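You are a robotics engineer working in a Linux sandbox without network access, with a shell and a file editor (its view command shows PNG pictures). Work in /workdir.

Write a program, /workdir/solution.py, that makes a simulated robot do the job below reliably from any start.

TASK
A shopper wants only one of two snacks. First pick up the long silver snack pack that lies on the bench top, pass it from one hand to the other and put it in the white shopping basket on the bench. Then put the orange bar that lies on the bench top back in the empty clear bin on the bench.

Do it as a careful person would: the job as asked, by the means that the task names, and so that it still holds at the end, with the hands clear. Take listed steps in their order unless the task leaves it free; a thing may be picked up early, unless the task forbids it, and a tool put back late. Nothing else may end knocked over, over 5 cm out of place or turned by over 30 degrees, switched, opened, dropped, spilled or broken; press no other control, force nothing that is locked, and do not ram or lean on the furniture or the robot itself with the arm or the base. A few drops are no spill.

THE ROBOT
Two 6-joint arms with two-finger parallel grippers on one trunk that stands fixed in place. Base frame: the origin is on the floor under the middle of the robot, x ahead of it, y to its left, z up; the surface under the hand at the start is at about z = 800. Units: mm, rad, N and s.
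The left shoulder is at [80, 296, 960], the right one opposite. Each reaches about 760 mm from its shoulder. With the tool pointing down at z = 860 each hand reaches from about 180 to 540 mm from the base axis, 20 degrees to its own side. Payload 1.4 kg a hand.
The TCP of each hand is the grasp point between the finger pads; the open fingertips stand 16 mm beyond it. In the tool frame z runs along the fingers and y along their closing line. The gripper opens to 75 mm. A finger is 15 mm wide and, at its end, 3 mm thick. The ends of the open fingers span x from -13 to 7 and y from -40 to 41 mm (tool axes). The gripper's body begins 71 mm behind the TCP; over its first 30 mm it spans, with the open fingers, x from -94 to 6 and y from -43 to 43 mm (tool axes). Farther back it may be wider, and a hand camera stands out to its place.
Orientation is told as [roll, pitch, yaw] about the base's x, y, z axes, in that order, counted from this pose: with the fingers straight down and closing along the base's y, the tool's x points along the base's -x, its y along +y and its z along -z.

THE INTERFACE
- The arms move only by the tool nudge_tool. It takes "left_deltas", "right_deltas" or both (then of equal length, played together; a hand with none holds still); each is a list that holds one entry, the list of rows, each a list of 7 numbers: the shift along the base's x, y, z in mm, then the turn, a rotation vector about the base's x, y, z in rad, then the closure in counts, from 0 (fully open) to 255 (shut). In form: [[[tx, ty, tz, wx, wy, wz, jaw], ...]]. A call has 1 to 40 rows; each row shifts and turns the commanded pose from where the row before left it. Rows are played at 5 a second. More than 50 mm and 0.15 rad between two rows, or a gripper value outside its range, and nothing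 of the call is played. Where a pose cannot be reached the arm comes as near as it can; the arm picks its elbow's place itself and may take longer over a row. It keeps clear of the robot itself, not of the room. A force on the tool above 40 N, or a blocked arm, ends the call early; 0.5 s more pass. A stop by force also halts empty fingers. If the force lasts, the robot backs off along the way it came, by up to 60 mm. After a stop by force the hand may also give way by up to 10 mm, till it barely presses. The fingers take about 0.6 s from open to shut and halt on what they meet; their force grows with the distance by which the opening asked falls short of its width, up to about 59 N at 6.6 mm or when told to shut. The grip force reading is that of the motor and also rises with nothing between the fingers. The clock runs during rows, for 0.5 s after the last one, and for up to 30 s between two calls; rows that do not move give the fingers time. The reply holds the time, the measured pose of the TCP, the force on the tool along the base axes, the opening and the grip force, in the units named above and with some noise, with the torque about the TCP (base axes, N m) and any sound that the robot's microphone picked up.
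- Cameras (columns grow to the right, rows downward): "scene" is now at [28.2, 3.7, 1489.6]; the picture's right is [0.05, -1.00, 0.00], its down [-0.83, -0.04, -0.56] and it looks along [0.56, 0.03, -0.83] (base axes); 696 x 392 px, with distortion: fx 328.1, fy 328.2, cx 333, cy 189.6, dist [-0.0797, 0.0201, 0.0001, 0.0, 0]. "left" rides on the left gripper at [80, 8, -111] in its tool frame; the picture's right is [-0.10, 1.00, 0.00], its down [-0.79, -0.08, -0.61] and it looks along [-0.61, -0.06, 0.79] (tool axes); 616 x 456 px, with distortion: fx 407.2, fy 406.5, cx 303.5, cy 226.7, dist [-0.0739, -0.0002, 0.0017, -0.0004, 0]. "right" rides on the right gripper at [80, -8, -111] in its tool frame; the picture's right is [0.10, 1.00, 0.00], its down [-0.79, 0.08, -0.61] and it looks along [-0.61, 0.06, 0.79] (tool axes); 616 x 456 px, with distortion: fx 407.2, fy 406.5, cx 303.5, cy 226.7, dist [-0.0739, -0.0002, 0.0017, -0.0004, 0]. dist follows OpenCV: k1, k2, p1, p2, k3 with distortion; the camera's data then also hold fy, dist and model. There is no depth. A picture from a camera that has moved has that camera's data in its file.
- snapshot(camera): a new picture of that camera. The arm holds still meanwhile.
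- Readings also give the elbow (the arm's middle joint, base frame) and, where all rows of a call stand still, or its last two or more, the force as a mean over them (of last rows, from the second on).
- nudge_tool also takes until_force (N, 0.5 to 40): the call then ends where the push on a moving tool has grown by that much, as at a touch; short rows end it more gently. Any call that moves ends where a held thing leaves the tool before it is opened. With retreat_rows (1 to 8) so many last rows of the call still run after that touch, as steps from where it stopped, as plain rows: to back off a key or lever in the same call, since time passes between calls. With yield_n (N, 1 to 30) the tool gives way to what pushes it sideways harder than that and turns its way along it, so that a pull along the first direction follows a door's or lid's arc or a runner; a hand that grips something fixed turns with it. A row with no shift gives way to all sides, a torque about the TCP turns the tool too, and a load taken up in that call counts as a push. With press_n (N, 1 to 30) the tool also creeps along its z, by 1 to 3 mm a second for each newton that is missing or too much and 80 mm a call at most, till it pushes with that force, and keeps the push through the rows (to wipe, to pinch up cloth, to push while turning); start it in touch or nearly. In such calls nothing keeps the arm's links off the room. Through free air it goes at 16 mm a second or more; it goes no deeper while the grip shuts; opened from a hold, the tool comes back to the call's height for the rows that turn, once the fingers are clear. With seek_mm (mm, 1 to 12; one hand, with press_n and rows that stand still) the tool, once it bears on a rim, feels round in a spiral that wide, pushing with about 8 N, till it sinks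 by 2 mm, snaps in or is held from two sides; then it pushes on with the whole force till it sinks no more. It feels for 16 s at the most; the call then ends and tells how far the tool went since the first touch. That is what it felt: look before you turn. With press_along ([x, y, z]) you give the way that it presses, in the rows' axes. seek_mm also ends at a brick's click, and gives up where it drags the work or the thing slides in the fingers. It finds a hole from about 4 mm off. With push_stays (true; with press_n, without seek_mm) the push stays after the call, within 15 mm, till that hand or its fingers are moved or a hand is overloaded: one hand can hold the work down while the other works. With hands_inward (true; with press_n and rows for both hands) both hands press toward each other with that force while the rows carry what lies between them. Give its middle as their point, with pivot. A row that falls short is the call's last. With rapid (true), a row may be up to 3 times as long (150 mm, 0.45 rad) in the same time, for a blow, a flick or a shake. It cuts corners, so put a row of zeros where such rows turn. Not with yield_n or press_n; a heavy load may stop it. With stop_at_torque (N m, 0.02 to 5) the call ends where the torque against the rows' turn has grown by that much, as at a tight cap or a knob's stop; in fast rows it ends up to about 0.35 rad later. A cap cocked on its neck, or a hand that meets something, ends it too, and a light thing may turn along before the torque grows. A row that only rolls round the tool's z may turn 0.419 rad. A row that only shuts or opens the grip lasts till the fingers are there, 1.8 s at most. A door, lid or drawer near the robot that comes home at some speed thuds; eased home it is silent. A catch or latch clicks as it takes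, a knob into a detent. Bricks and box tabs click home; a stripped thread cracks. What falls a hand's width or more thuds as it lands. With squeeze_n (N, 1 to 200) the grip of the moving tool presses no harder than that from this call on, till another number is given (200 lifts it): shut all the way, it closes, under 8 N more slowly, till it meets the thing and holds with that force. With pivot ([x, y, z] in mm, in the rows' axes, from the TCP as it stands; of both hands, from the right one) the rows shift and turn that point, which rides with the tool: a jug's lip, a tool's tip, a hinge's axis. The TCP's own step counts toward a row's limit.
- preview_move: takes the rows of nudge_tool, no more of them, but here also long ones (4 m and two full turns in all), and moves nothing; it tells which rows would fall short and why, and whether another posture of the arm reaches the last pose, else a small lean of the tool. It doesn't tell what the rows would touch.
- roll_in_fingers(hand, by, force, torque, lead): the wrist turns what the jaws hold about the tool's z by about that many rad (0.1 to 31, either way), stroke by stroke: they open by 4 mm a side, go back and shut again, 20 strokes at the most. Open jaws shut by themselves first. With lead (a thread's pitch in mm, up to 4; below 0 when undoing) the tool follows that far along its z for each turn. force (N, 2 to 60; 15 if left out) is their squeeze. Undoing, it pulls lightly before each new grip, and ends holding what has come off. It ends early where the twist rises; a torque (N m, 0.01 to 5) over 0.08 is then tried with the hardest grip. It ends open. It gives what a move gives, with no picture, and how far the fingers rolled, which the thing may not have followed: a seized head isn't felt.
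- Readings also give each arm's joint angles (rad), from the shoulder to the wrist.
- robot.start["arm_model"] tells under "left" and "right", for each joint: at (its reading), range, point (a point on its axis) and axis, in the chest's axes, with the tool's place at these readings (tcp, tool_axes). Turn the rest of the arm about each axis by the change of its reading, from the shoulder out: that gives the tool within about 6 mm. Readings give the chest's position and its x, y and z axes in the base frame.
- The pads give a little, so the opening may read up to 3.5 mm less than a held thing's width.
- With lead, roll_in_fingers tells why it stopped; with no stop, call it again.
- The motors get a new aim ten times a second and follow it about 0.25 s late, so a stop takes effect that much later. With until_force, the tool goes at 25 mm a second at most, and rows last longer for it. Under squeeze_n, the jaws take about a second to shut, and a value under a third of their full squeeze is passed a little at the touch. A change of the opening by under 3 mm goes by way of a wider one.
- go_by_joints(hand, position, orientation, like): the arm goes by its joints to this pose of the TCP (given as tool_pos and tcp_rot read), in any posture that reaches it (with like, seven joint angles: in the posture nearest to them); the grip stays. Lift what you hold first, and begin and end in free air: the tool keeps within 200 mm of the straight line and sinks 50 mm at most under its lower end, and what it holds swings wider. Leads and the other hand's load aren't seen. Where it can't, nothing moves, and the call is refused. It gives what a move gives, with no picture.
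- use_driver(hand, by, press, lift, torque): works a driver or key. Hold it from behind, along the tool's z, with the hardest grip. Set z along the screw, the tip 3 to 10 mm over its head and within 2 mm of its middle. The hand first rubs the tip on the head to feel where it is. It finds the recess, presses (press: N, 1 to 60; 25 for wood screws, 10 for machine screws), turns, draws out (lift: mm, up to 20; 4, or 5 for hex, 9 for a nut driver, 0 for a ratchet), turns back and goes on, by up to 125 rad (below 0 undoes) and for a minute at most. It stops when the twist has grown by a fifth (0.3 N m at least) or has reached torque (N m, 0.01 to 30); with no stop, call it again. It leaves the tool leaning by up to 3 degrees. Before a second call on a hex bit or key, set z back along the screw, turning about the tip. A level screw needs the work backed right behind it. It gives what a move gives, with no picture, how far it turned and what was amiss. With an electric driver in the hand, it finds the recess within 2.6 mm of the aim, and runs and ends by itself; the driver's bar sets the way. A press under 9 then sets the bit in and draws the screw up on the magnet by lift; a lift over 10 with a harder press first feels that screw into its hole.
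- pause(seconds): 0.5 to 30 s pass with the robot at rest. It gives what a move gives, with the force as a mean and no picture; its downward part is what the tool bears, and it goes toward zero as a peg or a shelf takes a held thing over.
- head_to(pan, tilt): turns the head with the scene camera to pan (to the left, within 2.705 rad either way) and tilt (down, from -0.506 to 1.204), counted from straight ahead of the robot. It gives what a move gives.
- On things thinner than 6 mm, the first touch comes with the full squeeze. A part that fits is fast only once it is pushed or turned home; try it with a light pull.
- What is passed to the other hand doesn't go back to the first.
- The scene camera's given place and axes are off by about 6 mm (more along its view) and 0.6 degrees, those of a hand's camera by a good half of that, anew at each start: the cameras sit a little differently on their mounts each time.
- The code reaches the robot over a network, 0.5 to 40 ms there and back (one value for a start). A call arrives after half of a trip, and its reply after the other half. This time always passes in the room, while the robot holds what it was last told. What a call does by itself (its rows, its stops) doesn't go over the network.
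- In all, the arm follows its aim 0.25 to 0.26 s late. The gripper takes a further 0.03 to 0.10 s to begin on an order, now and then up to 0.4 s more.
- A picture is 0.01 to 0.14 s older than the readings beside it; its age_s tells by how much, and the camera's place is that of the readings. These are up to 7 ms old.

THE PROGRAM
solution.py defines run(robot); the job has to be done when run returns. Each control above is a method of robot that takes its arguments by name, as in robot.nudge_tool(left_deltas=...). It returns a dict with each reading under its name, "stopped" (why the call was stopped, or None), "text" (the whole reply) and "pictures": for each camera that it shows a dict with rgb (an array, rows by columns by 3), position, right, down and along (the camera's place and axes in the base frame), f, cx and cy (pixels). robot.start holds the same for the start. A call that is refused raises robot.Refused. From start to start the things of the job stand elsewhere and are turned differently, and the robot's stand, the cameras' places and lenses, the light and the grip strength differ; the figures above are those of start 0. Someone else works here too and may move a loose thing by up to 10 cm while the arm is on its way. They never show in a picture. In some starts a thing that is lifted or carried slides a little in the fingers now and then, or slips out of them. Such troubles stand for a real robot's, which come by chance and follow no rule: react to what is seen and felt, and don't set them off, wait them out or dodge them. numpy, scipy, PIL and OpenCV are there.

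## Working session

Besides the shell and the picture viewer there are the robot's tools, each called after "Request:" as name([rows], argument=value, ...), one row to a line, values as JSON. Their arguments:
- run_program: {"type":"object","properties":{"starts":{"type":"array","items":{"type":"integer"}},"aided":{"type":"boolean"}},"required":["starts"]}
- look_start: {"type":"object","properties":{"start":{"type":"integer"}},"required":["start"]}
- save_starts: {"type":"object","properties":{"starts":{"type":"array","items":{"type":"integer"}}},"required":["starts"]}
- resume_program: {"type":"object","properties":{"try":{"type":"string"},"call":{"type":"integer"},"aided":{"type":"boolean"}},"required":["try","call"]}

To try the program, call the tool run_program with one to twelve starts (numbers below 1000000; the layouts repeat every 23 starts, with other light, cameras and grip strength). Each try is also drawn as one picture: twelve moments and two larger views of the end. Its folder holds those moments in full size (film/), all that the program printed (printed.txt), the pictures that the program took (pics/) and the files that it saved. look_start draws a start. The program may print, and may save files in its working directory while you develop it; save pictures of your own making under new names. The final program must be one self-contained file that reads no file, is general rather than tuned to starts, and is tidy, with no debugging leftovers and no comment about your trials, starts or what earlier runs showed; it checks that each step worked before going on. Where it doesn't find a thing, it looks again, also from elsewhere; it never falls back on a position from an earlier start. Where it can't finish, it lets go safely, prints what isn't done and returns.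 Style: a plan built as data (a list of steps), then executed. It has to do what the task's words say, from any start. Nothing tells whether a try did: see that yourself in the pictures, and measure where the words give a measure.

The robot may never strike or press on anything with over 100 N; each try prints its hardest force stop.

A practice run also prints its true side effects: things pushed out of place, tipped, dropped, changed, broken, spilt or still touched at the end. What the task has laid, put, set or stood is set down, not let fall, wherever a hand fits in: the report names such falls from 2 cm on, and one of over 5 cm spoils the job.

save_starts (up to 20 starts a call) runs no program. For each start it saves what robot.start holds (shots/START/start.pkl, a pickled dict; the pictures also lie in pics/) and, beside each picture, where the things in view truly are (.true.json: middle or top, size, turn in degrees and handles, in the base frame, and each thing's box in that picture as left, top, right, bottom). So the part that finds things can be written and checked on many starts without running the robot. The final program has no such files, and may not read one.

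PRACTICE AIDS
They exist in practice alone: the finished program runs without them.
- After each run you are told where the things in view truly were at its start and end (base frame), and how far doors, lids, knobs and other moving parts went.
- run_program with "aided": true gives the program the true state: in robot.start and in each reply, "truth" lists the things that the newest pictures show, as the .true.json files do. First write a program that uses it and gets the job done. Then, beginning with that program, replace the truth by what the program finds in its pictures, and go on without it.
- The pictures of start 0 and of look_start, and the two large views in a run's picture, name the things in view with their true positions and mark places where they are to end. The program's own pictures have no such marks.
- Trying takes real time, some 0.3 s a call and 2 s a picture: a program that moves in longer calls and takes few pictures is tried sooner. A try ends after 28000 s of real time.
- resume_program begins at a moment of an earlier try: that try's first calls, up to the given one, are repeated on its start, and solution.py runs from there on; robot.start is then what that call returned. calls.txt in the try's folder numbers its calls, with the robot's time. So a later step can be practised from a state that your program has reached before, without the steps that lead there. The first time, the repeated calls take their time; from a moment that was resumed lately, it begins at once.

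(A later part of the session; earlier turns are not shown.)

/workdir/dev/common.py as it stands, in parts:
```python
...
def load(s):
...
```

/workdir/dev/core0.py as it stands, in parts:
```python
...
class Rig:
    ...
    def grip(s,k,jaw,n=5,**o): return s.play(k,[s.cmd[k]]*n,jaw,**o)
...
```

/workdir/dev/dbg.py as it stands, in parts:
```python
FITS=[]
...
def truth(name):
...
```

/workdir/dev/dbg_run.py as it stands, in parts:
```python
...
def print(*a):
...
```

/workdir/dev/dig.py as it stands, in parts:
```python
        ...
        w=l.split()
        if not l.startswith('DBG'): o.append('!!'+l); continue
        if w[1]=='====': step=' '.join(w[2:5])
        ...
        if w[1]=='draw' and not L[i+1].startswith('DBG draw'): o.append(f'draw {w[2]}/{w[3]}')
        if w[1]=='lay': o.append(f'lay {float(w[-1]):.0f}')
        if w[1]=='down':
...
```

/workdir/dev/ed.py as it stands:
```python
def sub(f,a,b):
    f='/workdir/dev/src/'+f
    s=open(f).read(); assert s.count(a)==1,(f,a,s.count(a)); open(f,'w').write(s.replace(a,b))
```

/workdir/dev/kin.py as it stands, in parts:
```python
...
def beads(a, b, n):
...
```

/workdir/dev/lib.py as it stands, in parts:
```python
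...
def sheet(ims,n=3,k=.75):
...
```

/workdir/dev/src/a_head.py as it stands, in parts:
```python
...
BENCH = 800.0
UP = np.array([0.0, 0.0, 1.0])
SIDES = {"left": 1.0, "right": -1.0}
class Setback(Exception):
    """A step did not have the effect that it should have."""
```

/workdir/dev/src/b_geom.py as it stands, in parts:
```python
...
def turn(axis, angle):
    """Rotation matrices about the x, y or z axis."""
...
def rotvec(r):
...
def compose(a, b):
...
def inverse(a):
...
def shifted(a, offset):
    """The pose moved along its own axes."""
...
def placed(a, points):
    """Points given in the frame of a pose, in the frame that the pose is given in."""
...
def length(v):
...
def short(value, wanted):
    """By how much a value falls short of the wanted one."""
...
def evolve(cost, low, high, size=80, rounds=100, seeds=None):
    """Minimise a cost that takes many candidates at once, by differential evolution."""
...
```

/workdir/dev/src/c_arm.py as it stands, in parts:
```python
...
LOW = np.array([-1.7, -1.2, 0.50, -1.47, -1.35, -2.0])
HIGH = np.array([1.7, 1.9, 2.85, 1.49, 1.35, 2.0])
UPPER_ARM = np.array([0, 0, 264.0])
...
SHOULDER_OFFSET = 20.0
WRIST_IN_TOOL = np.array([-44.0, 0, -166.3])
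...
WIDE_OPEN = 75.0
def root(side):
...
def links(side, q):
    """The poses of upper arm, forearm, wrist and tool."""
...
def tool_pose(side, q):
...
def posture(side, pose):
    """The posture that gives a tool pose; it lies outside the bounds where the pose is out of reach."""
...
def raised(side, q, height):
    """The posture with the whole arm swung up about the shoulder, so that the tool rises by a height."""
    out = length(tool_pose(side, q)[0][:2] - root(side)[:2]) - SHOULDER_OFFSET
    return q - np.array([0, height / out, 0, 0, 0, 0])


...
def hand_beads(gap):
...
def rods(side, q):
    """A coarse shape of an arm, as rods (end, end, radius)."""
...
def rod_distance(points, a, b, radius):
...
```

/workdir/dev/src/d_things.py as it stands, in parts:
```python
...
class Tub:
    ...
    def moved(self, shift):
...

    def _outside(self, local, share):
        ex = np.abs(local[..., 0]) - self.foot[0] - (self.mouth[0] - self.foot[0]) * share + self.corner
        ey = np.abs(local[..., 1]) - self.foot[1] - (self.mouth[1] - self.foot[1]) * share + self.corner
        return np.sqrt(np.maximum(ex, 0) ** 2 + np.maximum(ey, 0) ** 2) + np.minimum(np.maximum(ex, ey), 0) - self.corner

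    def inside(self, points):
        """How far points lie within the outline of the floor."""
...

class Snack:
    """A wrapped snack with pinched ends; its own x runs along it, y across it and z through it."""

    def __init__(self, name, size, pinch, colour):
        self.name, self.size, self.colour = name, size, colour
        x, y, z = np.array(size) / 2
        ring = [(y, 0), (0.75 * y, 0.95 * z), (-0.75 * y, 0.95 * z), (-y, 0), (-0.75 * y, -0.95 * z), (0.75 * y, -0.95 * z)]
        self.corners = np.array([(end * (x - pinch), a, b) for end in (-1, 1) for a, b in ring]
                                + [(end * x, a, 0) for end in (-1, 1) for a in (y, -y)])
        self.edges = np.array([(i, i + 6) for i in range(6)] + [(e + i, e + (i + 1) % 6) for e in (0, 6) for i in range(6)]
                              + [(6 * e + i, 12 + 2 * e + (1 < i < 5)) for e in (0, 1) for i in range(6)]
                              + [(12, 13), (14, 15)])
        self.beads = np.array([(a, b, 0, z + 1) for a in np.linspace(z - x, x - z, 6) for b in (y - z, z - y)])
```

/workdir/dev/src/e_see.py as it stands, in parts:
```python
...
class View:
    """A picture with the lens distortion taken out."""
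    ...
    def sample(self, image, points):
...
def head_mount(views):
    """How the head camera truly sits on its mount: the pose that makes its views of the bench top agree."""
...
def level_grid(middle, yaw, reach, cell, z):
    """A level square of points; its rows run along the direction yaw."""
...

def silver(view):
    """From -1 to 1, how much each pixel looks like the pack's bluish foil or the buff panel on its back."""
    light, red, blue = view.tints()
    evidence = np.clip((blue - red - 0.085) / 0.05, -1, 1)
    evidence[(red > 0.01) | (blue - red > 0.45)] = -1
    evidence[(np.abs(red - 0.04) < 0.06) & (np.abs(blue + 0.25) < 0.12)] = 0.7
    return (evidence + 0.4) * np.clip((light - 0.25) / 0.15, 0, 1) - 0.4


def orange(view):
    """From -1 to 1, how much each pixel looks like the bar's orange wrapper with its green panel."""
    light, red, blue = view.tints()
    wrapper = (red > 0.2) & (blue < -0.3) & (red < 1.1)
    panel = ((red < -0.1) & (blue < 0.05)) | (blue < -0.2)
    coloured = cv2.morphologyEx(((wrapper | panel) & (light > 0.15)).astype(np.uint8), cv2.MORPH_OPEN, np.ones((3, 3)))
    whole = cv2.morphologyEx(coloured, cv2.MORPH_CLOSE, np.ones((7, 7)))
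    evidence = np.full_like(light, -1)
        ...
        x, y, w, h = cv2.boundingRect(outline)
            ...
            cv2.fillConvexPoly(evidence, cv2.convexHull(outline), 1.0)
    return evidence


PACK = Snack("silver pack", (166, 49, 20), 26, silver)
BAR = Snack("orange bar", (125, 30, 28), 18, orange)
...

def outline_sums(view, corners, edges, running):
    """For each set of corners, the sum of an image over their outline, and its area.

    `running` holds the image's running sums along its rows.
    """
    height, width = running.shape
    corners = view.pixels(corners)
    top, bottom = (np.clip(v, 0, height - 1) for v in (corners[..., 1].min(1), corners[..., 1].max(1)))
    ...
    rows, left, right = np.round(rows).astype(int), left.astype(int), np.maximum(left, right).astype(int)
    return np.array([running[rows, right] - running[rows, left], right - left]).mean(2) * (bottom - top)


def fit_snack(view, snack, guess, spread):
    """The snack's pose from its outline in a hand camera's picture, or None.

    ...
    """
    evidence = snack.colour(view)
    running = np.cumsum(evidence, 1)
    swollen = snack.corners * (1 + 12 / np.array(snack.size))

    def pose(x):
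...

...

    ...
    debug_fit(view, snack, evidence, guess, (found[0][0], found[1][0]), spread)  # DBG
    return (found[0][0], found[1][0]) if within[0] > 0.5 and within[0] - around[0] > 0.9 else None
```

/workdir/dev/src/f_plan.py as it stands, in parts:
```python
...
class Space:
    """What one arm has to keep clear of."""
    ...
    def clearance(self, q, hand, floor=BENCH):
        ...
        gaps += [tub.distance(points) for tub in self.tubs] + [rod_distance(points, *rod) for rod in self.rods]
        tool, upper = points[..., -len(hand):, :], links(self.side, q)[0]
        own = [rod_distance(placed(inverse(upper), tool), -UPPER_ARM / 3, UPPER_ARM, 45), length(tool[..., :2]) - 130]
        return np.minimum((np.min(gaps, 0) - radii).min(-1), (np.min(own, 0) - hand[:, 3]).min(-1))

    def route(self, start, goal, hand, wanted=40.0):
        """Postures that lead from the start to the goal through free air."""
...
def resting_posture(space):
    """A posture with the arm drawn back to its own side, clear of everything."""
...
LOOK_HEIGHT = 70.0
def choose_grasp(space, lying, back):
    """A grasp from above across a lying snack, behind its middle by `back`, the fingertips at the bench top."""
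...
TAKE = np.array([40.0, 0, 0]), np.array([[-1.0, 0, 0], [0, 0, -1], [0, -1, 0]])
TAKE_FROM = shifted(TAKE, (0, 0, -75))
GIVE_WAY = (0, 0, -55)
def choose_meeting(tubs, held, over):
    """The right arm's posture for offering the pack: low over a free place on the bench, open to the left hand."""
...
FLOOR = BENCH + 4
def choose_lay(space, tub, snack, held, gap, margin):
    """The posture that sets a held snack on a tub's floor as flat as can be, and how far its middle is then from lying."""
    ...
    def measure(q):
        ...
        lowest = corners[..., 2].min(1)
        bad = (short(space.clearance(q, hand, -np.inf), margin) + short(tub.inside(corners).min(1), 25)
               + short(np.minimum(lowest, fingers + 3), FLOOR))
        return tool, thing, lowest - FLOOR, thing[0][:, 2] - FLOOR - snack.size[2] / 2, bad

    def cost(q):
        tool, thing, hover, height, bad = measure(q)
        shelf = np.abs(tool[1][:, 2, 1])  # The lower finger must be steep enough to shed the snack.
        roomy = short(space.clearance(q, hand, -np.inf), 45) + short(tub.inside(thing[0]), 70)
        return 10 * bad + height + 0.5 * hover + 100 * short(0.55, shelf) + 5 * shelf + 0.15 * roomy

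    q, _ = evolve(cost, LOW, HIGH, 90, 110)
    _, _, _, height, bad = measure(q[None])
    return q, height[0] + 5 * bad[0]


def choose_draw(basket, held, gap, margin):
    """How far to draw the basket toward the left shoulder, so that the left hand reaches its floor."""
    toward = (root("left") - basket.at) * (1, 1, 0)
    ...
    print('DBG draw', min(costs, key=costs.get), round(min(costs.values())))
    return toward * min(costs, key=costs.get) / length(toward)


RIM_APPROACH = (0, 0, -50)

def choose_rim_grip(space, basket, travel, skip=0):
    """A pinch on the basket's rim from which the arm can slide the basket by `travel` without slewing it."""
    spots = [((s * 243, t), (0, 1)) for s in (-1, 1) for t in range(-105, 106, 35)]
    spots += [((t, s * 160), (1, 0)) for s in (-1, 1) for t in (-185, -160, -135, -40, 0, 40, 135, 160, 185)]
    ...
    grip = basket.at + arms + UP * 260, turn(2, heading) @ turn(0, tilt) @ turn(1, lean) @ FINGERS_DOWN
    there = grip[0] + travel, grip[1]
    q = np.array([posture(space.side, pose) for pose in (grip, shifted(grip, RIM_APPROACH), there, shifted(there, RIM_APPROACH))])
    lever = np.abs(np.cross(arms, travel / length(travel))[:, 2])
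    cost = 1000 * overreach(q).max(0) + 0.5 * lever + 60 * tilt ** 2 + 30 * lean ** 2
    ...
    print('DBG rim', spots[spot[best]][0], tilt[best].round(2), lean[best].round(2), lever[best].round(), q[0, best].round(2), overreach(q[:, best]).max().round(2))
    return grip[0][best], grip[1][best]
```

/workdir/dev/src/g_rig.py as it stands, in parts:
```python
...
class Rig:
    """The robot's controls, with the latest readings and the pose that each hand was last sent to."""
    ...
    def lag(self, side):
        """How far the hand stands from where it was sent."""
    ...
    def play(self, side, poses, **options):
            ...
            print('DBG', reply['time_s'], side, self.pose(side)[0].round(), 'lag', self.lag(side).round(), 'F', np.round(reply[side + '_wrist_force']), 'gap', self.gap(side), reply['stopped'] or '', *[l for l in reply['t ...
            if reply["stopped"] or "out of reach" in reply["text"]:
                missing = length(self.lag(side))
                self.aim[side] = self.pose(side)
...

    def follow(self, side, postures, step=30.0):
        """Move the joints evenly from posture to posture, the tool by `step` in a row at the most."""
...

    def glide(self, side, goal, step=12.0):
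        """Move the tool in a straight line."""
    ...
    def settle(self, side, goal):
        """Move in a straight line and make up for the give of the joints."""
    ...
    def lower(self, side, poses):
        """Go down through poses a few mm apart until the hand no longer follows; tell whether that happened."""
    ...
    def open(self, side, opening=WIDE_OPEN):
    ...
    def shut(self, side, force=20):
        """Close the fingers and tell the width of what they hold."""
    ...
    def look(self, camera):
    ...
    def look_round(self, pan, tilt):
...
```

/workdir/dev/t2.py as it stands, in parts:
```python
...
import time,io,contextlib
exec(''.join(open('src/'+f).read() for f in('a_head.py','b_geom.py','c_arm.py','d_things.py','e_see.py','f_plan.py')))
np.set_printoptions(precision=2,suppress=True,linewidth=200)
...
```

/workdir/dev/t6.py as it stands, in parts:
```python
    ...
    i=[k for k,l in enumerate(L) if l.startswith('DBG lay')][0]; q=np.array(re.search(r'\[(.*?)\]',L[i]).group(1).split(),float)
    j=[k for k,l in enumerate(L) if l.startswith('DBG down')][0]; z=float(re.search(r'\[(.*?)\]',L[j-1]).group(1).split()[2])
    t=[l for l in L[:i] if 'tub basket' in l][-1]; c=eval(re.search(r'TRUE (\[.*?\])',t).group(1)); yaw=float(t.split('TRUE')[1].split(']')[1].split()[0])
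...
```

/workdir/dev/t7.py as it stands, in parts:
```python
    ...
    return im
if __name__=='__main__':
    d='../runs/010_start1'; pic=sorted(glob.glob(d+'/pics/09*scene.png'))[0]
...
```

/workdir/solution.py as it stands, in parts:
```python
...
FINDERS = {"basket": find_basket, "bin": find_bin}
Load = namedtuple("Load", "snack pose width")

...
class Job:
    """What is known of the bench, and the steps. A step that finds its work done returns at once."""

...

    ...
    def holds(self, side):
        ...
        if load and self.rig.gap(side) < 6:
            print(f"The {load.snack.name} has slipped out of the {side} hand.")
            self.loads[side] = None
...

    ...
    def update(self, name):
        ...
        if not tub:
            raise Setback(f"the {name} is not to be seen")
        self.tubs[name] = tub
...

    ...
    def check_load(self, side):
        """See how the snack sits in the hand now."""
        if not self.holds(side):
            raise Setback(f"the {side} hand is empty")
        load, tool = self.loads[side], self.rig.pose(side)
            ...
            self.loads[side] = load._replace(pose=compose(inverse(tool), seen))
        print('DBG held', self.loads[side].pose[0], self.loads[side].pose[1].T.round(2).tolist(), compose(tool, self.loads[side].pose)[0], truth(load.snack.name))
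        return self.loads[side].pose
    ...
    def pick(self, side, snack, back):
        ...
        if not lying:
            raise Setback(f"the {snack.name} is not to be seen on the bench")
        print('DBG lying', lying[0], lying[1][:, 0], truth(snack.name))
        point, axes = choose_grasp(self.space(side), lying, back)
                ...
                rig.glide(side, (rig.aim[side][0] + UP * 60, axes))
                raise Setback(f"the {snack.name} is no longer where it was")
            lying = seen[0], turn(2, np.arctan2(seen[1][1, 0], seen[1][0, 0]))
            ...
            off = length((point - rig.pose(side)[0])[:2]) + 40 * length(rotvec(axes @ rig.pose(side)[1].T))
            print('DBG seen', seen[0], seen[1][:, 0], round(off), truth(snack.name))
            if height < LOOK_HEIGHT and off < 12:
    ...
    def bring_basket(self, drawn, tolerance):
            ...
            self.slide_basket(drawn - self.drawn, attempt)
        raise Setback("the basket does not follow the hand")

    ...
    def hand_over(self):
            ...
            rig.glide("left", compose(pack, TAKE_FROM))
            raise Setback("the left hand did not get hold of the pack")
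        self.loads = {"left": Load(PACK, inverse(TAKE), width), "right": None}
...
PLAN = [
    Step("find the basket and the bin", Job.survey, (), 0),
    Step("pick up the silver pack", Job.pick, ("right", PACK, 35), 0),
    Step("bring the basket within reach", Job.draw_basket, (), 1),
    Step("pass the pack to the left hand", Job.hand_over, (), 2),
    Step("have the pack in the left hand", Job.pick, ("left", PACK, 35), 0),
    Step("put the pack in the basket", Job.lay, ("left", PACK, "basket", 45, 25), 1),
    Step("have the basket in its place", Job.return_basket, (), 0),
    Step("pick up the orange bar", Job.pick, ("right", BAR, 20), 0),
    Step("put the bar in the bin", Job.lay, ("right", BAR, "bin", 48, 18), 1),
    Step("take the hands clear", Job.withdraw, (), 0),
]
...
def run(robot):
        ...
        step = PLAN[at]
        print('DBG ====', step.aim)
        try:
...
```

View /workdir/dev/o.png

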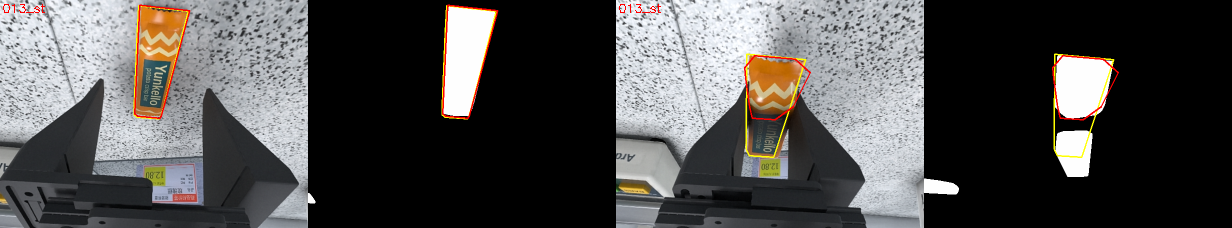

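```bash
cd /workdir/dev; python - <<'E'
from ed import sub
sub('e_see.py','''def silver(view):
''','''def trusted(evidence, light):
    """Colour evidence, faded out in the dark: there a pixel may be shadow, or a finger in front of the snack."""
    return evidence * np.clip((light - np.where(evidence > 0, 0.25, 0.35)) / 0.15, 0.1, 1).astype(np.float32)


def silver(view):
''')
sub('e_see.py','''    return (evidence + 0.4) * np.clip((light - 0.25) / 0.15, 0, 1) - 0.4
''','''    return trusted(evidence, light)
''')
sub('e_see.py','''1.0)
    return evidence
''','''1.0)
    return trusted(evidence, light)
''')
sub('e_see.py','''    """For each set of corners, the sum of an image over their outline, and its area.

    `running` holds the image's running sums along its rows.
    """
    height, width = running.shape
''','''    """For each set of corners, the sums of some images over their outline.

    `running` holds the images' running sums along their rows.
    """
    height, width = running.shape[1:]
''')
sub('e_see.py','np.array([running[rows, right] - running[rows, left], right - left]).mean(2)','(running[:, rows, right] - running[:, rows, left]).mean(2)')
sub('e_see.py','np.cumsum(evidence, 1)','np.cumsum([evidence, np.abs(evidence)], 2)')
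E
cat > t11.py <<'E'
from lib import *
def ld(f):
    z=np.load(f); v=View.__new__(View); v.rgb=z['rgb'].astype(np.float32); v.lens=z['lens']; v.pose=(z['p'],z['R'])
    return v,(PACK if z['pack'] else BAR),(z['gp'],z['gR']),z['spread']
if __name__=='__main__':
  R=[]
  for f in sorted(sum((glob.glob(f'../runs/{a}*/fit*.npz') for a in sys.argv[1:]),[])):
    v,S,g,sp=ld(f); o=io.StringIO()
    with contextlib.redirect_stdout(o): p=fit_snack(v,S,g,sp)
    w=o.getvalue().replace('[',' ').replace(']',' ').split(); x=np.array(w[2:8],float); a,b=map(float,w[8:10])
    R.append((b-a-.08*((x/sp)**2).sum()**.5*2,f[8:-4],x,a,b,FITS[-1]))
  R.sort(key=lambda r:r[0])
  for r in R[:15]: print(*r[1:5])
  sheet([r[5] for r in R[:15]],3,.8)
E
python t11.py 013
```

```text
013_start9/fit17 [16.93  0.02 13.74  0.01  0.2  -0.01] -0.99 -0.39
013_start9/fit06 [-10.08   0.33   7.54   0.03   0.08  -0.02] -0.41 0.88
013_start12/fit05 [ 3.19 -0.42 -0.05  0.01 -0.02 -0.  ] -0.45 0.72
013_start10/fit06 [-0.67 -0.27 -0.34  0.01  0.02 -0.01] -0.22 0.97
013_start14/fit05 [-1.23 -1.    1.29 -0.01  0.   -0.02] -0.47 0.92
013_start9/fit05 [-2.54  0.11  2.15  0.05  0.04 -0.01] -0.53 0.94
013_start9/fit12 [  7.24 -13.36  -6.02  -0.05  -0.06  -0.04] -0.98 0.95
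013_start10/fit11 [ 0.08  5.21 19.46  0.02  0.   -0.04] -0.89 0.96
013_start9/fit13 [-2.45  6.48 16.46  0.02 -0.01  0.01] -0.93 0.96
013_start11/fit11 [-21.74   1.11  15.64   0.01  -0.    -0.03] -0.95 0.98
013_start14/fit06 [-1.3  -0.11  0.42  0.03  0.02 -0.01] -0.61 0.95
013_start14/fit13 [-4.71 -3.92  1.72 -0.    0.13  0.  ] -0.89 0.92
013_start13/fit11 [-12.03  -7.41  14.62  -0.02  -0.     0.12] -0.96 0.97
013_start11/fit16 [ -0.98  -0.6  -10.04   0.     0.25  -0.  ] -0.89 0.91
013_start9/fit15 [-0.75  2.24 11.15 -0.01 -0.19  0.03] -0.99 0.85
```

View /workdir/dev/o.png

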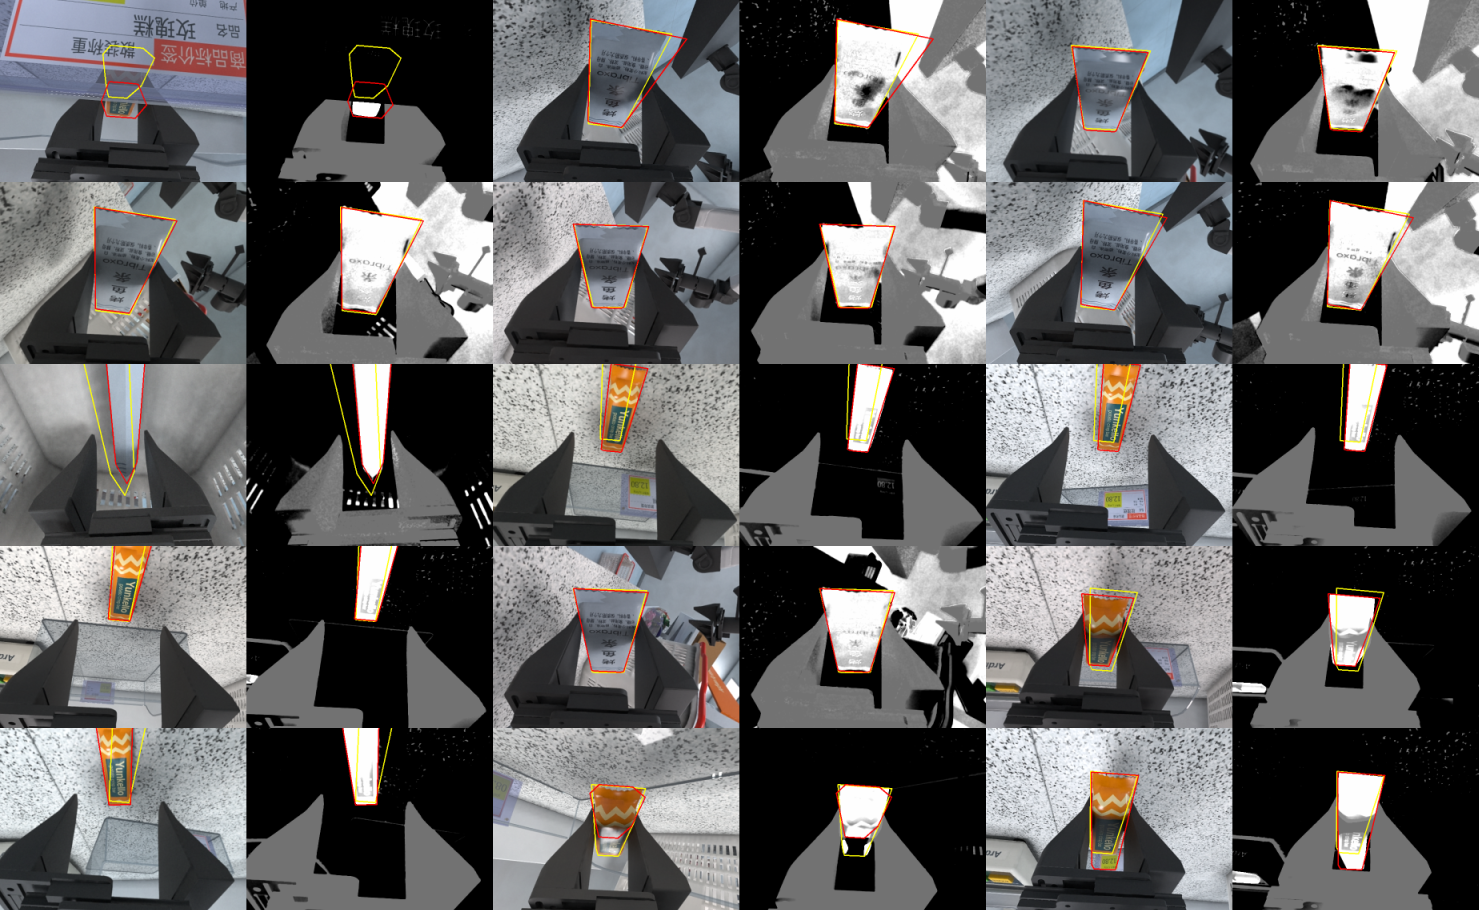

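```bash
cd /workdir/dev; python - <<'E'
from ed import sub
sub('e_see.py','| (blue < -0.2)\n','| ((red > 0.05) & (blue < -0.2))\n')
sub('e_see.py','def fit_snack(view, snack, guess, spread):','def fit_snack(view, snack, guess, spread, contrast=1.1):')
sub('e_see.py','within[0] - around[0] > 0.9','within[0] - around[0] > contrast')
sub('e_see.py','''def outline_sums(''','''def lies_in(view, snack, tub):
    """Whether a good part of the snack shows on the tub's floor."""
    cell = 4
    grid = level_grid(tub.at, tub.yaw, max(tub.foot), cell, BENCH + snack.size[2])
    shown = (view.sample(snack.colour(view), grid) > 0.5) & (tub.inside(grid) > 10)
    print('DBG in', cv2.morphologyEx(shown.astype(np.uint8), cv2.MORPH_OPEN, np.ones((3, 3))).sum() * cell ** 2)
    return cv2.morphologyEx(shown.astype(np.uint8), cv2.MORPH_OPEN, np.ones((3, 3))).sum() * cell ** 2 > 700


def outline_sums(''')
sub('c_arm.py','''    out = length(tool_pose(side, q)[0][:2] - root(side)[:2]) - SHOULDER_OFFSET
    return q - np.array([0, height / out, 0, 0, 0, 0])
''','''    out = length((tool_pose(side, q)[0] - root(side))[..., :2]) - SHOULDER_OFFSET
    return q - np.multiply.outer(height / np.maximum(out, 200), [0, 1, 0, 0, 0, 0])
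''')
sub('d_things.py','''    def _outside(''','''    def offset(self, other):
        """How far the other one stands from this one, and how far it is turned from it."""
        return length(other.at - self.at), (other.yaw - self.yaw + np.pi / 2) % np.pi - np.pi / 2

    def _outside(''')
sub('d_things.py','''class Snack:''','''class Patch(Tub):
    """A bare piece of the bench top."""
    foot = (130, 110)


class Snack:''')
sub('f_plan.py','''        tool, upper = points[..., -len(hand):, :], links(self.side, q)[0]
        own = [rod_distance(placed(inverse(upper), tool), -UPPER_ARM / 3, UPPER_ARM, 45), length(tool[..., :2]) - 130]
        return np.minimum((np.min(gaps, 0) - radii).min(-1), (np.min(own, 0) - hand[:, 3]).min(-1))
''','''        upper, _, _, tool = links(self.side, q)
        outer = points[..., -len(hand):, :]
        own = [rod_distance(placed(inverse(upper), outer), -UPPER_ARM / 3, UPPER_ARM, 45), length(outer[..., :2]) - 130]
        # The arm loses its bearing where the wrist comes over the shoulder's upright axis.
        ahead = ((shifted(tool, WRIST_IN_TOOL)[0] - root(self.side)) * turn(2, q[..., 0])[..., 0]).sum(-1)
        return np.min([(np.min(gaps, 0) - radii).min(-1), (np.min(own, 0) - hand[:, 3]).min(-1), ahead - 70], 0)
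''')
sub('f_plan.py','''        bad = (short(space.clearance(q, hand, -np.inf), margin) + short(tub.inside(corners).min(1), 25)
               + short(np.minimum(lowest, fingers + 3), FLOOR))
        return tool, thing, lowest - FLOOR, thing[0][:, 2] - FLOOR - snack.size[2] / 2, bad

    def cost(q):
        tool, thing, hover, height, bad = measure(q)
        shelf = np.abs(tool[1][:, 2, 1])  # The lower finger must be steep enough to shed the snack.
        roomy = short(space.clearance(q, hand, -np.inf), 45) + short(tub.inside(thing[0]), 70)
        return 10 * bad + height + 0.5 * hover + 100 * short(0.55, shelf) + 5 * shelf + 0.15 * roomy

    q, _ = evolve(cost, LOW, HIGH, 90, 110)
    _, _, _, height, bad = measure(q[None])
    return q, height[0] + 5 * bad[0]
''','''        room = space.clearance(np.array([q, raised(space.side, q, 50)]), hand, -np.inf).min(0)
        bad = short(room, margin) + short(tub.inside(corners).min(1), 25) + short(np.minimum(lowest, fingers + 3), FLOOR)
        height = thing[0][:, 2] - FLOOR - snack.size[2] / 2
        shelf = np.abs(tool[1][:, 2, 1])  # The lower finger must be steep enough to shed the snack.
        cramped = short(room, 45) + short(tub.inside(thing[0]), 70)
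        return height + 5 * bad, 5 * bad + 0.5 * (lowest - FLOOR) + 100 * short(0.55, shelf) + 5 * shelf + 0.15 * cramped

    q, _ = evolve(lambda q: sum(measure(q)), LOW, HIGH, 90, 110)
    return q, measure(q[None])[0][0]
''')
sub('f_plan.py','''def choose_rim_grip(space, basket, travel, skip=0):
    """A pinch on the basket's rim from which the arm can slide the basket by `travel` without slewing it."""
''','''def choose_rim_grip(space, basket, goal, skip):
    """The first and last pose of a pinch on the rim that slides the basket to a goal without slewing it."""
''')
sub('f_plan.py','''    there = grip[0] + travel, grip[1]
''','''    travel, twist = goal.at - basket.at, turn(2, basket.offset(goal)[1])
    there = goal.at + arms @ twist.T + UP * 260, twist @ grip[1]
''')
sub('f_plan.py','travel / length(travel))[:, 2])','travel / max(length(travel), 20))[:, 2])')
sub('f_plan.py','''    return grip[0][best], grip[1][best]
''','''    return (grip[0][best], grip[1][best]), (there[0][best], there[1][best])
''')
sub('f_plan.py','''    """How far to draw the basket toward the left shoulder, so that the left hand reaches its floor."""''','''    """The basket, drawn as far toward the left shoulder as the left hand needs it to reach its floor."""''')
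sub('f_plan.py','''    return toward * min(costs, key=costs.get) / length(toward)
''','''    return basket.moved(toward * min(costs, key=costs.get) / length(toward))
''')
sub('g_rig.py','''            if reply["stopped"] or "out of reach" in reply["text"]:
''','''            if reply["stopped"] or ("out of reach" in reply["text"] and np.abs(np.array(rows)[:, :6]).max() > 1e-6):
''')
sub('g_rig.py','''    def follow(self, side''','''    def take_bearings(self, side):
        """In free air a hand stands where it was sent, which after an early stop is only roughly known."""
        if length(self.lag(side)) > 10 or length(rotvec(self.pose(side)[1] @ self.aim[side][1].T)) > 0.04:
            print('DBG !!resync', side, self.lag(side))
            self.aim[side] = self.pose(side)

    def follow(self, side''')
E
cat > src/h_job.py <<'E'
# ---------------------------------------------------------------- the job

HEAD_POSES = [(0.0, 0.9), (0.5, 0.9), (0.0, 1.18), (-0.5, 0.9), (0.0, 0.6)]
FINDERS = {"basket": find_basket, "bin": find_bin}
MARGINS = {"basket": 25, "bin": 18}
RELEASE = 22.0
Load = namedtuple("Load", "snack pose width")


def other(side):
    return "left" if side == "right" else "right"


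class Job:
    """What is known of the bench, and the steps. A step that finds its work done returns at once."""

    def __init__(self, robot):
        self.rig = Rig(robot)
        self.tubs, self.margins = {}, dict(MARGINS)
        self.loads = {side: None for side in SIDES}
        self.stowed = set()
        self.picked_at = None
        self.basket_home = None  # Set only while the basket is drawn out of its place.

    # ---- moving about

    def holds(self, side):
        load = self.loads[side]
        if load and self.rig.gap(side) < 6:
            print(f"The {load.snack.name} has slipped out of the {side} hand.")
            self.loads[side] = None
        return self.loads[side] is not None

    def space(self, side):
        q, load = self.rig.posture(other(side)), self.loads[other(side)]
        others = rods(other(side), q)
        if load:
            ends = np.outer((-0.5, 0.5), (load.snack.size[0], 0, 0))
            others.append((*placed(compose(tool_pose(other(side), q), load.pose), ends), 25))
        return Space(side, self.tubs.values(), others)

    def travel(self, side, goal):
        load = self.loads[side]
        hand = hand_beads(load.width if load else self.rig.opening[side])
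        if load:
            hand = np.vstack([hand, np.c_[placed(load.pose, load.snack.beads[:, :3]), load.snack.beads[:, 3]]])
        way = self.space(side).route(self.rig.posture(side), np.clip(goal, LOW, HIGH), hand)
        self.rig.follow(side, way, 20 if load else 30)

    def park(self, *sides):
        for side in sides:
            rest = resting_posture(self.space(side))
            if np.abs(rest - self.rig.posture(side)).max() > 0.1:
                self.travel(side, rest)
                self.rig.take_bearings(side)

    # ---- looking

    def search(self, finder, *arguments):
        """Look with the head in one direction after another until the finder succeeds."""
        for head in HEAD_POSES:
            found = finder(self.rig.look_round(*head), *arguments)
            if found:
                return found
        return None

    def update(self, name):
        tub = self.search(FINDERS[name])
        if not tub:
            raise Setback(f"the {name} is not to be seen")
        self.tubs[name] = tub
        print('DBG tub', name, tub.at.round(), round(np.degrees(tub.yaw)), truth(name))
        return tub

    def check_load(self, side):
        """See how the snack sits in the hand now."""
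        if not self.holds(side):
            raise Setback(f"the {side} hand is empty")
        load, tool = self.loads[side], self.rig.pose(side)
        closing = np.abs(load.pose[1][1])
        spread = np.r_[8 - 6 * closing, 0.04 + 0.1 * closing]
        seen = fit_snack(self.rig.look(side), load.snack, compose(tool, load.pose), spread, 1.5)
        if seen:
            self.loads[side] = load._replace(pose=compose(inverse(tool), seen))
        print('DBG held', self.loads[side].pose[0], self.loads[side].pose[1].T.round(2).tolist(), compose(tool, self.loads[side].pose)[0], truth(load.snack.name))
        return self.loads[side].pose

    def locate(self, side, snack, name):
        """Where the snack lies on the bench top; None if it lies in its tub already."""
        self.park(side, other(side))
        lying, tub = self.search(find_snack, snack), self.tubs[name]
        if lying:
            print('DBG lying', lying[0], lying[1][:, 0], truth(snack.name))
            return lying if tub.inside(lying[0]) < 0 else None
        self.travel(side, choose_peep(self.space(side), tub))
        if not lies_in(self.rig.look(side), snack, tub):
            raise Setback(f"the {snack.name} is not to be seen")
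        return None

    # ---- parts of steps

    def approach(self, side, snack, lying, grasp):
        """Come down over a snack under the hand camera's eye; tell where the grasp is."""
        rig, height = self.rig, LOOK_HEIGHT
        point, axes = compose(lying, grasp)
        self.travel(side, posture(side, (point + UP * height, axes)))
        for _ in range(6):
            seen = fit_snack(rig.look(side), snack, lying, np.array([14, 14, 6, 0.04, 0.04, 0.1]))
            if not seen:
                break
            lying = seen[0], turn(2, np.arctan2(seen[1][1, 0], seen[1][0, 0]))
            point, axes = compose(lying, grasp)
            off = length((point - rig.pose(side)[0])[:2]) + 40 * length(rotvec(axes @ rig.pose(side)[1].T))
            print('DBG seen', seen[0], seen[1][:, 0], round(off), truth(snack.name))
            point[:2] -= 0.7 * rig.lag(side)[:2]
            if height < LOOK_HEIGHT and off < 12:
                return point, axes
            height = LOOK_HEIGHT / 2 if off < 30 else LOOK_HEIGHT
            rig.glide(side, (point + UP * height, axes))
        raise Setback(f"the {snack.name} is no longer where it was")

    def slide_basket(self, goal, attempt):
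        """Pinch the rim with the left hand, slide the basket, and see where it has got to."""
        rig = self.rig
        first, last = choose_rim_grip(self.space("left"), self.tubs["basket"], goal, attempt)
        rig.open("left")
        self.travel("left", posture("left", shifted(first, RIM_APPROACH)))
        try:
            rig.glide("left", first)
            if rig.shut("left", 40) > 6:
                way = last[0] - first[0]
                rig.glide("left", (last[0] + 10 * way / max(length(way), 10), last[1]), 10)
                rig.glide("left", last)
                self.tubs["basket"] = goal
        finally:
            rig.open("left")
            rig.glide("left", shifted(rig.aim["left"], RIM_APPROACH))
        self.park("left")

    def bring_basket(self, goal):
        for attempt in range(4):
            far, angle = self.update("basket").offset(goal)
            if far < 22 and abs(angle) < 0.25:
                return
            self.slide_basket(goal, attempt)
        raise Setback("the basket does not follow the hand")

    def set_down(self, side, q):
        """Lower the load until it bears, near the given posture, and let go; tell whether it did bear."""
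        rig = self.rig
        self.travel(side, raised(side, q, 50))
        rig.follow(side, [raised(side, q, 16)], 6)
        bears = rig.lower(side, [tool_pose(side, raised(side, q, h)) for h in range(12, -57, -4)])
        print('DBG down', truth(self.loads[side].snack.name))
        bears = bears and "leant" not in rig.reading["text"] and (rig.pose(side)[0] - tool_pose(side, q)[0])[2] < 30
        if bears:
            load, self.loads[side] = self.loads[side], None
            rig.follow(side, [raised(side, rig.posture(side), 6)])
            rig.open(side, min(load.width + RELEASE, WIDE_OPEN))
        rig.follow(side, [raised(side, q, 80)], 10)
        return bears

    # ---- the steps

    def survey(self):
        self.update("basket")
        self.park("right", "left")
        views = [self.rig.look_round(*head) for head in reversed(HEAD_POSES)]
        self.rig.head_mount = compose(self.rig.head_mount, head_mount(views))
        for name in FINDERS:
            self.update(name)

    def pick(self, side, snack, name, back):
        if self.holds(side) or snack in self.stowed:
            return
        rig, lying = self.rig, self.locate(side, snack, name)
        if not lying:
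            self.stowed.add(snack)
            return
        self.picked_at = lying[0]
        grasp = choose_grasp(self.space(side), lying, back)
        if lying[1][:, 0] @ grasp[1][:, 0] > 0:
            lying = lying[0], lying[1] @ turn(2, np.pi)
        grasp = compose(inverse(lying), grasp)
        rig.open(side)
        point, axes = self.approach(side, snack, lying, grasp)
        rig.glide(side, (point + UP * 12, axes), 6)
        rig.lower(side, [(point + UP * h, axes) for h in range(8, -45, -4)])
        rig.glide(side, (rig.aim[side][0] + UP * 12, axes))
        width = rig.shut(side)
        if width > 0.7 * snack.size[2]:
            self.loads[side] = Load(snack, inverse(grasp), width)
        else:
            rig.open(side)
        rig.glide(side, (point + UP * LOOK_HEIGHT, axes))
        self.check_load(side)

    def draw_basket(self):
        if PACK in self.stowed:
            return
        self.park("left")
        basket = self.update("basket")
        near = choose_draw(basket, inverse(TAKE), PACK.size[2] + RELEASE, self.margins["basket"])
        if basket.offset(near)[0]:
            self.travel("right", choose_meeting([near, *self.tubs.values()], self.check_load("right"), self.picked_at))
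            self.basket_home = self.basket_home or basket
            self.bring_basket(near)

    def hand_over(self):
        if PACK in self.stowed:
            return
        rig = self.rig
        self.park("left")
        rig.open("left")
        self.travel("right", choose_meeting(self.tubs.values(), self.check_load("right"), self.picked_at))
        pack = compose(rig.pose("right"), self.check_load("right"))
        self.travel("left", posture("left", compose(pack, TAKE_FROM)))
        for _ in range(2):
            seen = fit_snack(rig.look("left"), PACK, pack, np.array([10, 8, 12, 0.06, 0.08, 0.06]))
            if not seen:
                break
            pack = seen
            rig.settle("left", compose(pack, TAKE))
        width = rig.shut("left") if seen else 0
        if not 10 < width < 30:
            rig.open("left")
            rig.glide("left", compose(pack, TAKE_FROM))
            raise Setback("the left hand did not get hold of the pack")
        self.loads = {"left": Load(PACK, inverse(TAKE), width), "right": None}
        rig.open("right")
        rig.glide("right", shifted(rig.aim["right"], GIVE_WAY))

    def lay(self, side, snack, name):
        if snack in self.stowed:
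            return
        self.park(other(side))
        held, tub = self.check_load(side), self.update(name)
        gap, above = self.loads[side].width + RELEASE, max(tub.heights) + 70
        q, _ = choose_lay(self.space(side), tub, snack, held, gap, self.margins[name])
        self.travel(side, raised(side, q, above))
        # On the way the snack may have slid in the fingers, and someone may have moved the tub.
        seen = FINDERS[name](self.rig.look_round(*HEAD_POSES[0]))
        print('DBG again', np.round(tub.offset(seen), 2) if seen else None)
        if seen and tub.offset(seen)[0] > 15:
            self.tubs[name] = tub = seen
        q, height = choose_lay(self.space(side), tub, snack, self.check_load(side), gap, self.margins[name])
        print('DBG lay', q, height)
        if not self.set_down(side, q):
            self.margins[name] += 8
            raise Setback(f"the {snack.name} did not reach the floor of the {name}")
        left_there = lies_in(self.rig.look(side), snack, tub)
        self.travel(side, raised(side, q, above))
        self.park(side)
        if not (left_there or self.search(lies_in, snack, tub)):
            raise Setback(f"the {snack.name} is not to be seen in the {name}")
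        self.stowed.add(snack)

    def return_basket(self):
        if self.basket_home:
            self.park("left")
            self.bring_basket(self.basket_home)
            self.basket_home = None

    def put_aside(self, side):
        """Lay what the hand still holds on the bench top, where it was picked up."""
        if self.holds(side):
            load, patch = self.loads[side], Patch(*self.picked_at[:2], 0)
            if not self.set_down(side, choose_lay(self.space(side), patch, load.snack, load.pose, WIDE_OPEN, 15)[0]):
                raise Setback(f"the {load.snack.name} did not reach the bench top")

    def withdraw(self):
        self.park("right", "left")


# ---------------------------------------------------------------- the plan

# `retreats` tells how many steps to go back after the step's first, second, ... setback.
Step = namedtuple("Step", "aim action arguments retreats")

PLAN = [
    Step("find the basket and the bin", Job.survey, (), (0, 0)),
    Step("pick up the silver pack", Job.pick, ("right", PACK, "basket", 35), (0, 0, 0, 0, 0)),
    Step("bring the basket within reach", Job.draw_basket, (), (1, 1, 1)),
    Step("pass the pack to the left hand", Job.hand_over, (), (2, 2, 2, 2)),
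    Step("have the pack in the left hand", Job.pick, ("left", PACK, "basket", 35), (0, 0, 3, 0, 3)),
    Step("put the pack in the basket", Job.lay, ("left", PACK, "basket"), (1, 1, 1, 1)),
    Step("have the basket in its place", Job.return_basket, (), (0, 0)),
    Step("pick up the orange bar", Job.pick, ("right", BAR, "bin", 20), (0, 0, 0, 0, 0)),
    Step("put the bar in the bin", Job.lay, ("right", BAR, "bin"), (1, 1, 1, 1)),
    Step("take the hands clear", Job.withdraw, (), (0, 0)),
]

WIND_UP = [
    Step("empty the right hand", Job.put_aside, ("right",), (0,)),
    Step("empty the left hand", Job.put_aside, ("left",), (0,)),
    Step("have the basket in its place", Job.return_basket, (), ()),
    Step("take the hands clear", Job.withdraw, (), (0,)),
]


def execute(job, plan):
    """Carry out a plan; return the steps that are left undone."""
    retreats, at = [list(step.retreats) for step in plan], 0
    while at < len(plan):
        step = plan[at]
        print('DBG ====', step.aim)
        try:
            step.action(job, *step.arguments)
            at += 1
        except Setback as setback:
            print(f"Setback on the way to {step.aim}: {setback}.")
            if not retreats[at]:
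                break
            at -= retreats[at].pop(0)
    return plan[at:]


def run(robot):
    job = Job(robot)
    undone = execute(job, PLAN)
    if not undone:
        print("Done: the silver pack is in the basket and the orange bar in the bin.")
        return
    wound_up = {step.aim: not execute(job, [step]) for step in WIND_UP}
    aims = dict.fromkeys([step.aim for step in undone] + list(wound_up))
    print("Not done:", "; ".join(aim for aim in aims if not wound_up.get(aim)))
E
python - <<'E'
s=open('dig.py').read()
s=s.replace("        if w[1]=='lay':","        if w[1] in('again','in','!!resync'): o.append(' '.join(w[1:]))\n        if w[1]=='lay':").replace("o.append('!!'+l)","o.append('!!'+l if not l.startswith('Done') else 'DONE')")
open('dig.py','w').write(s)
E
./build.sh
```

```text
1175 ../solution.py
```

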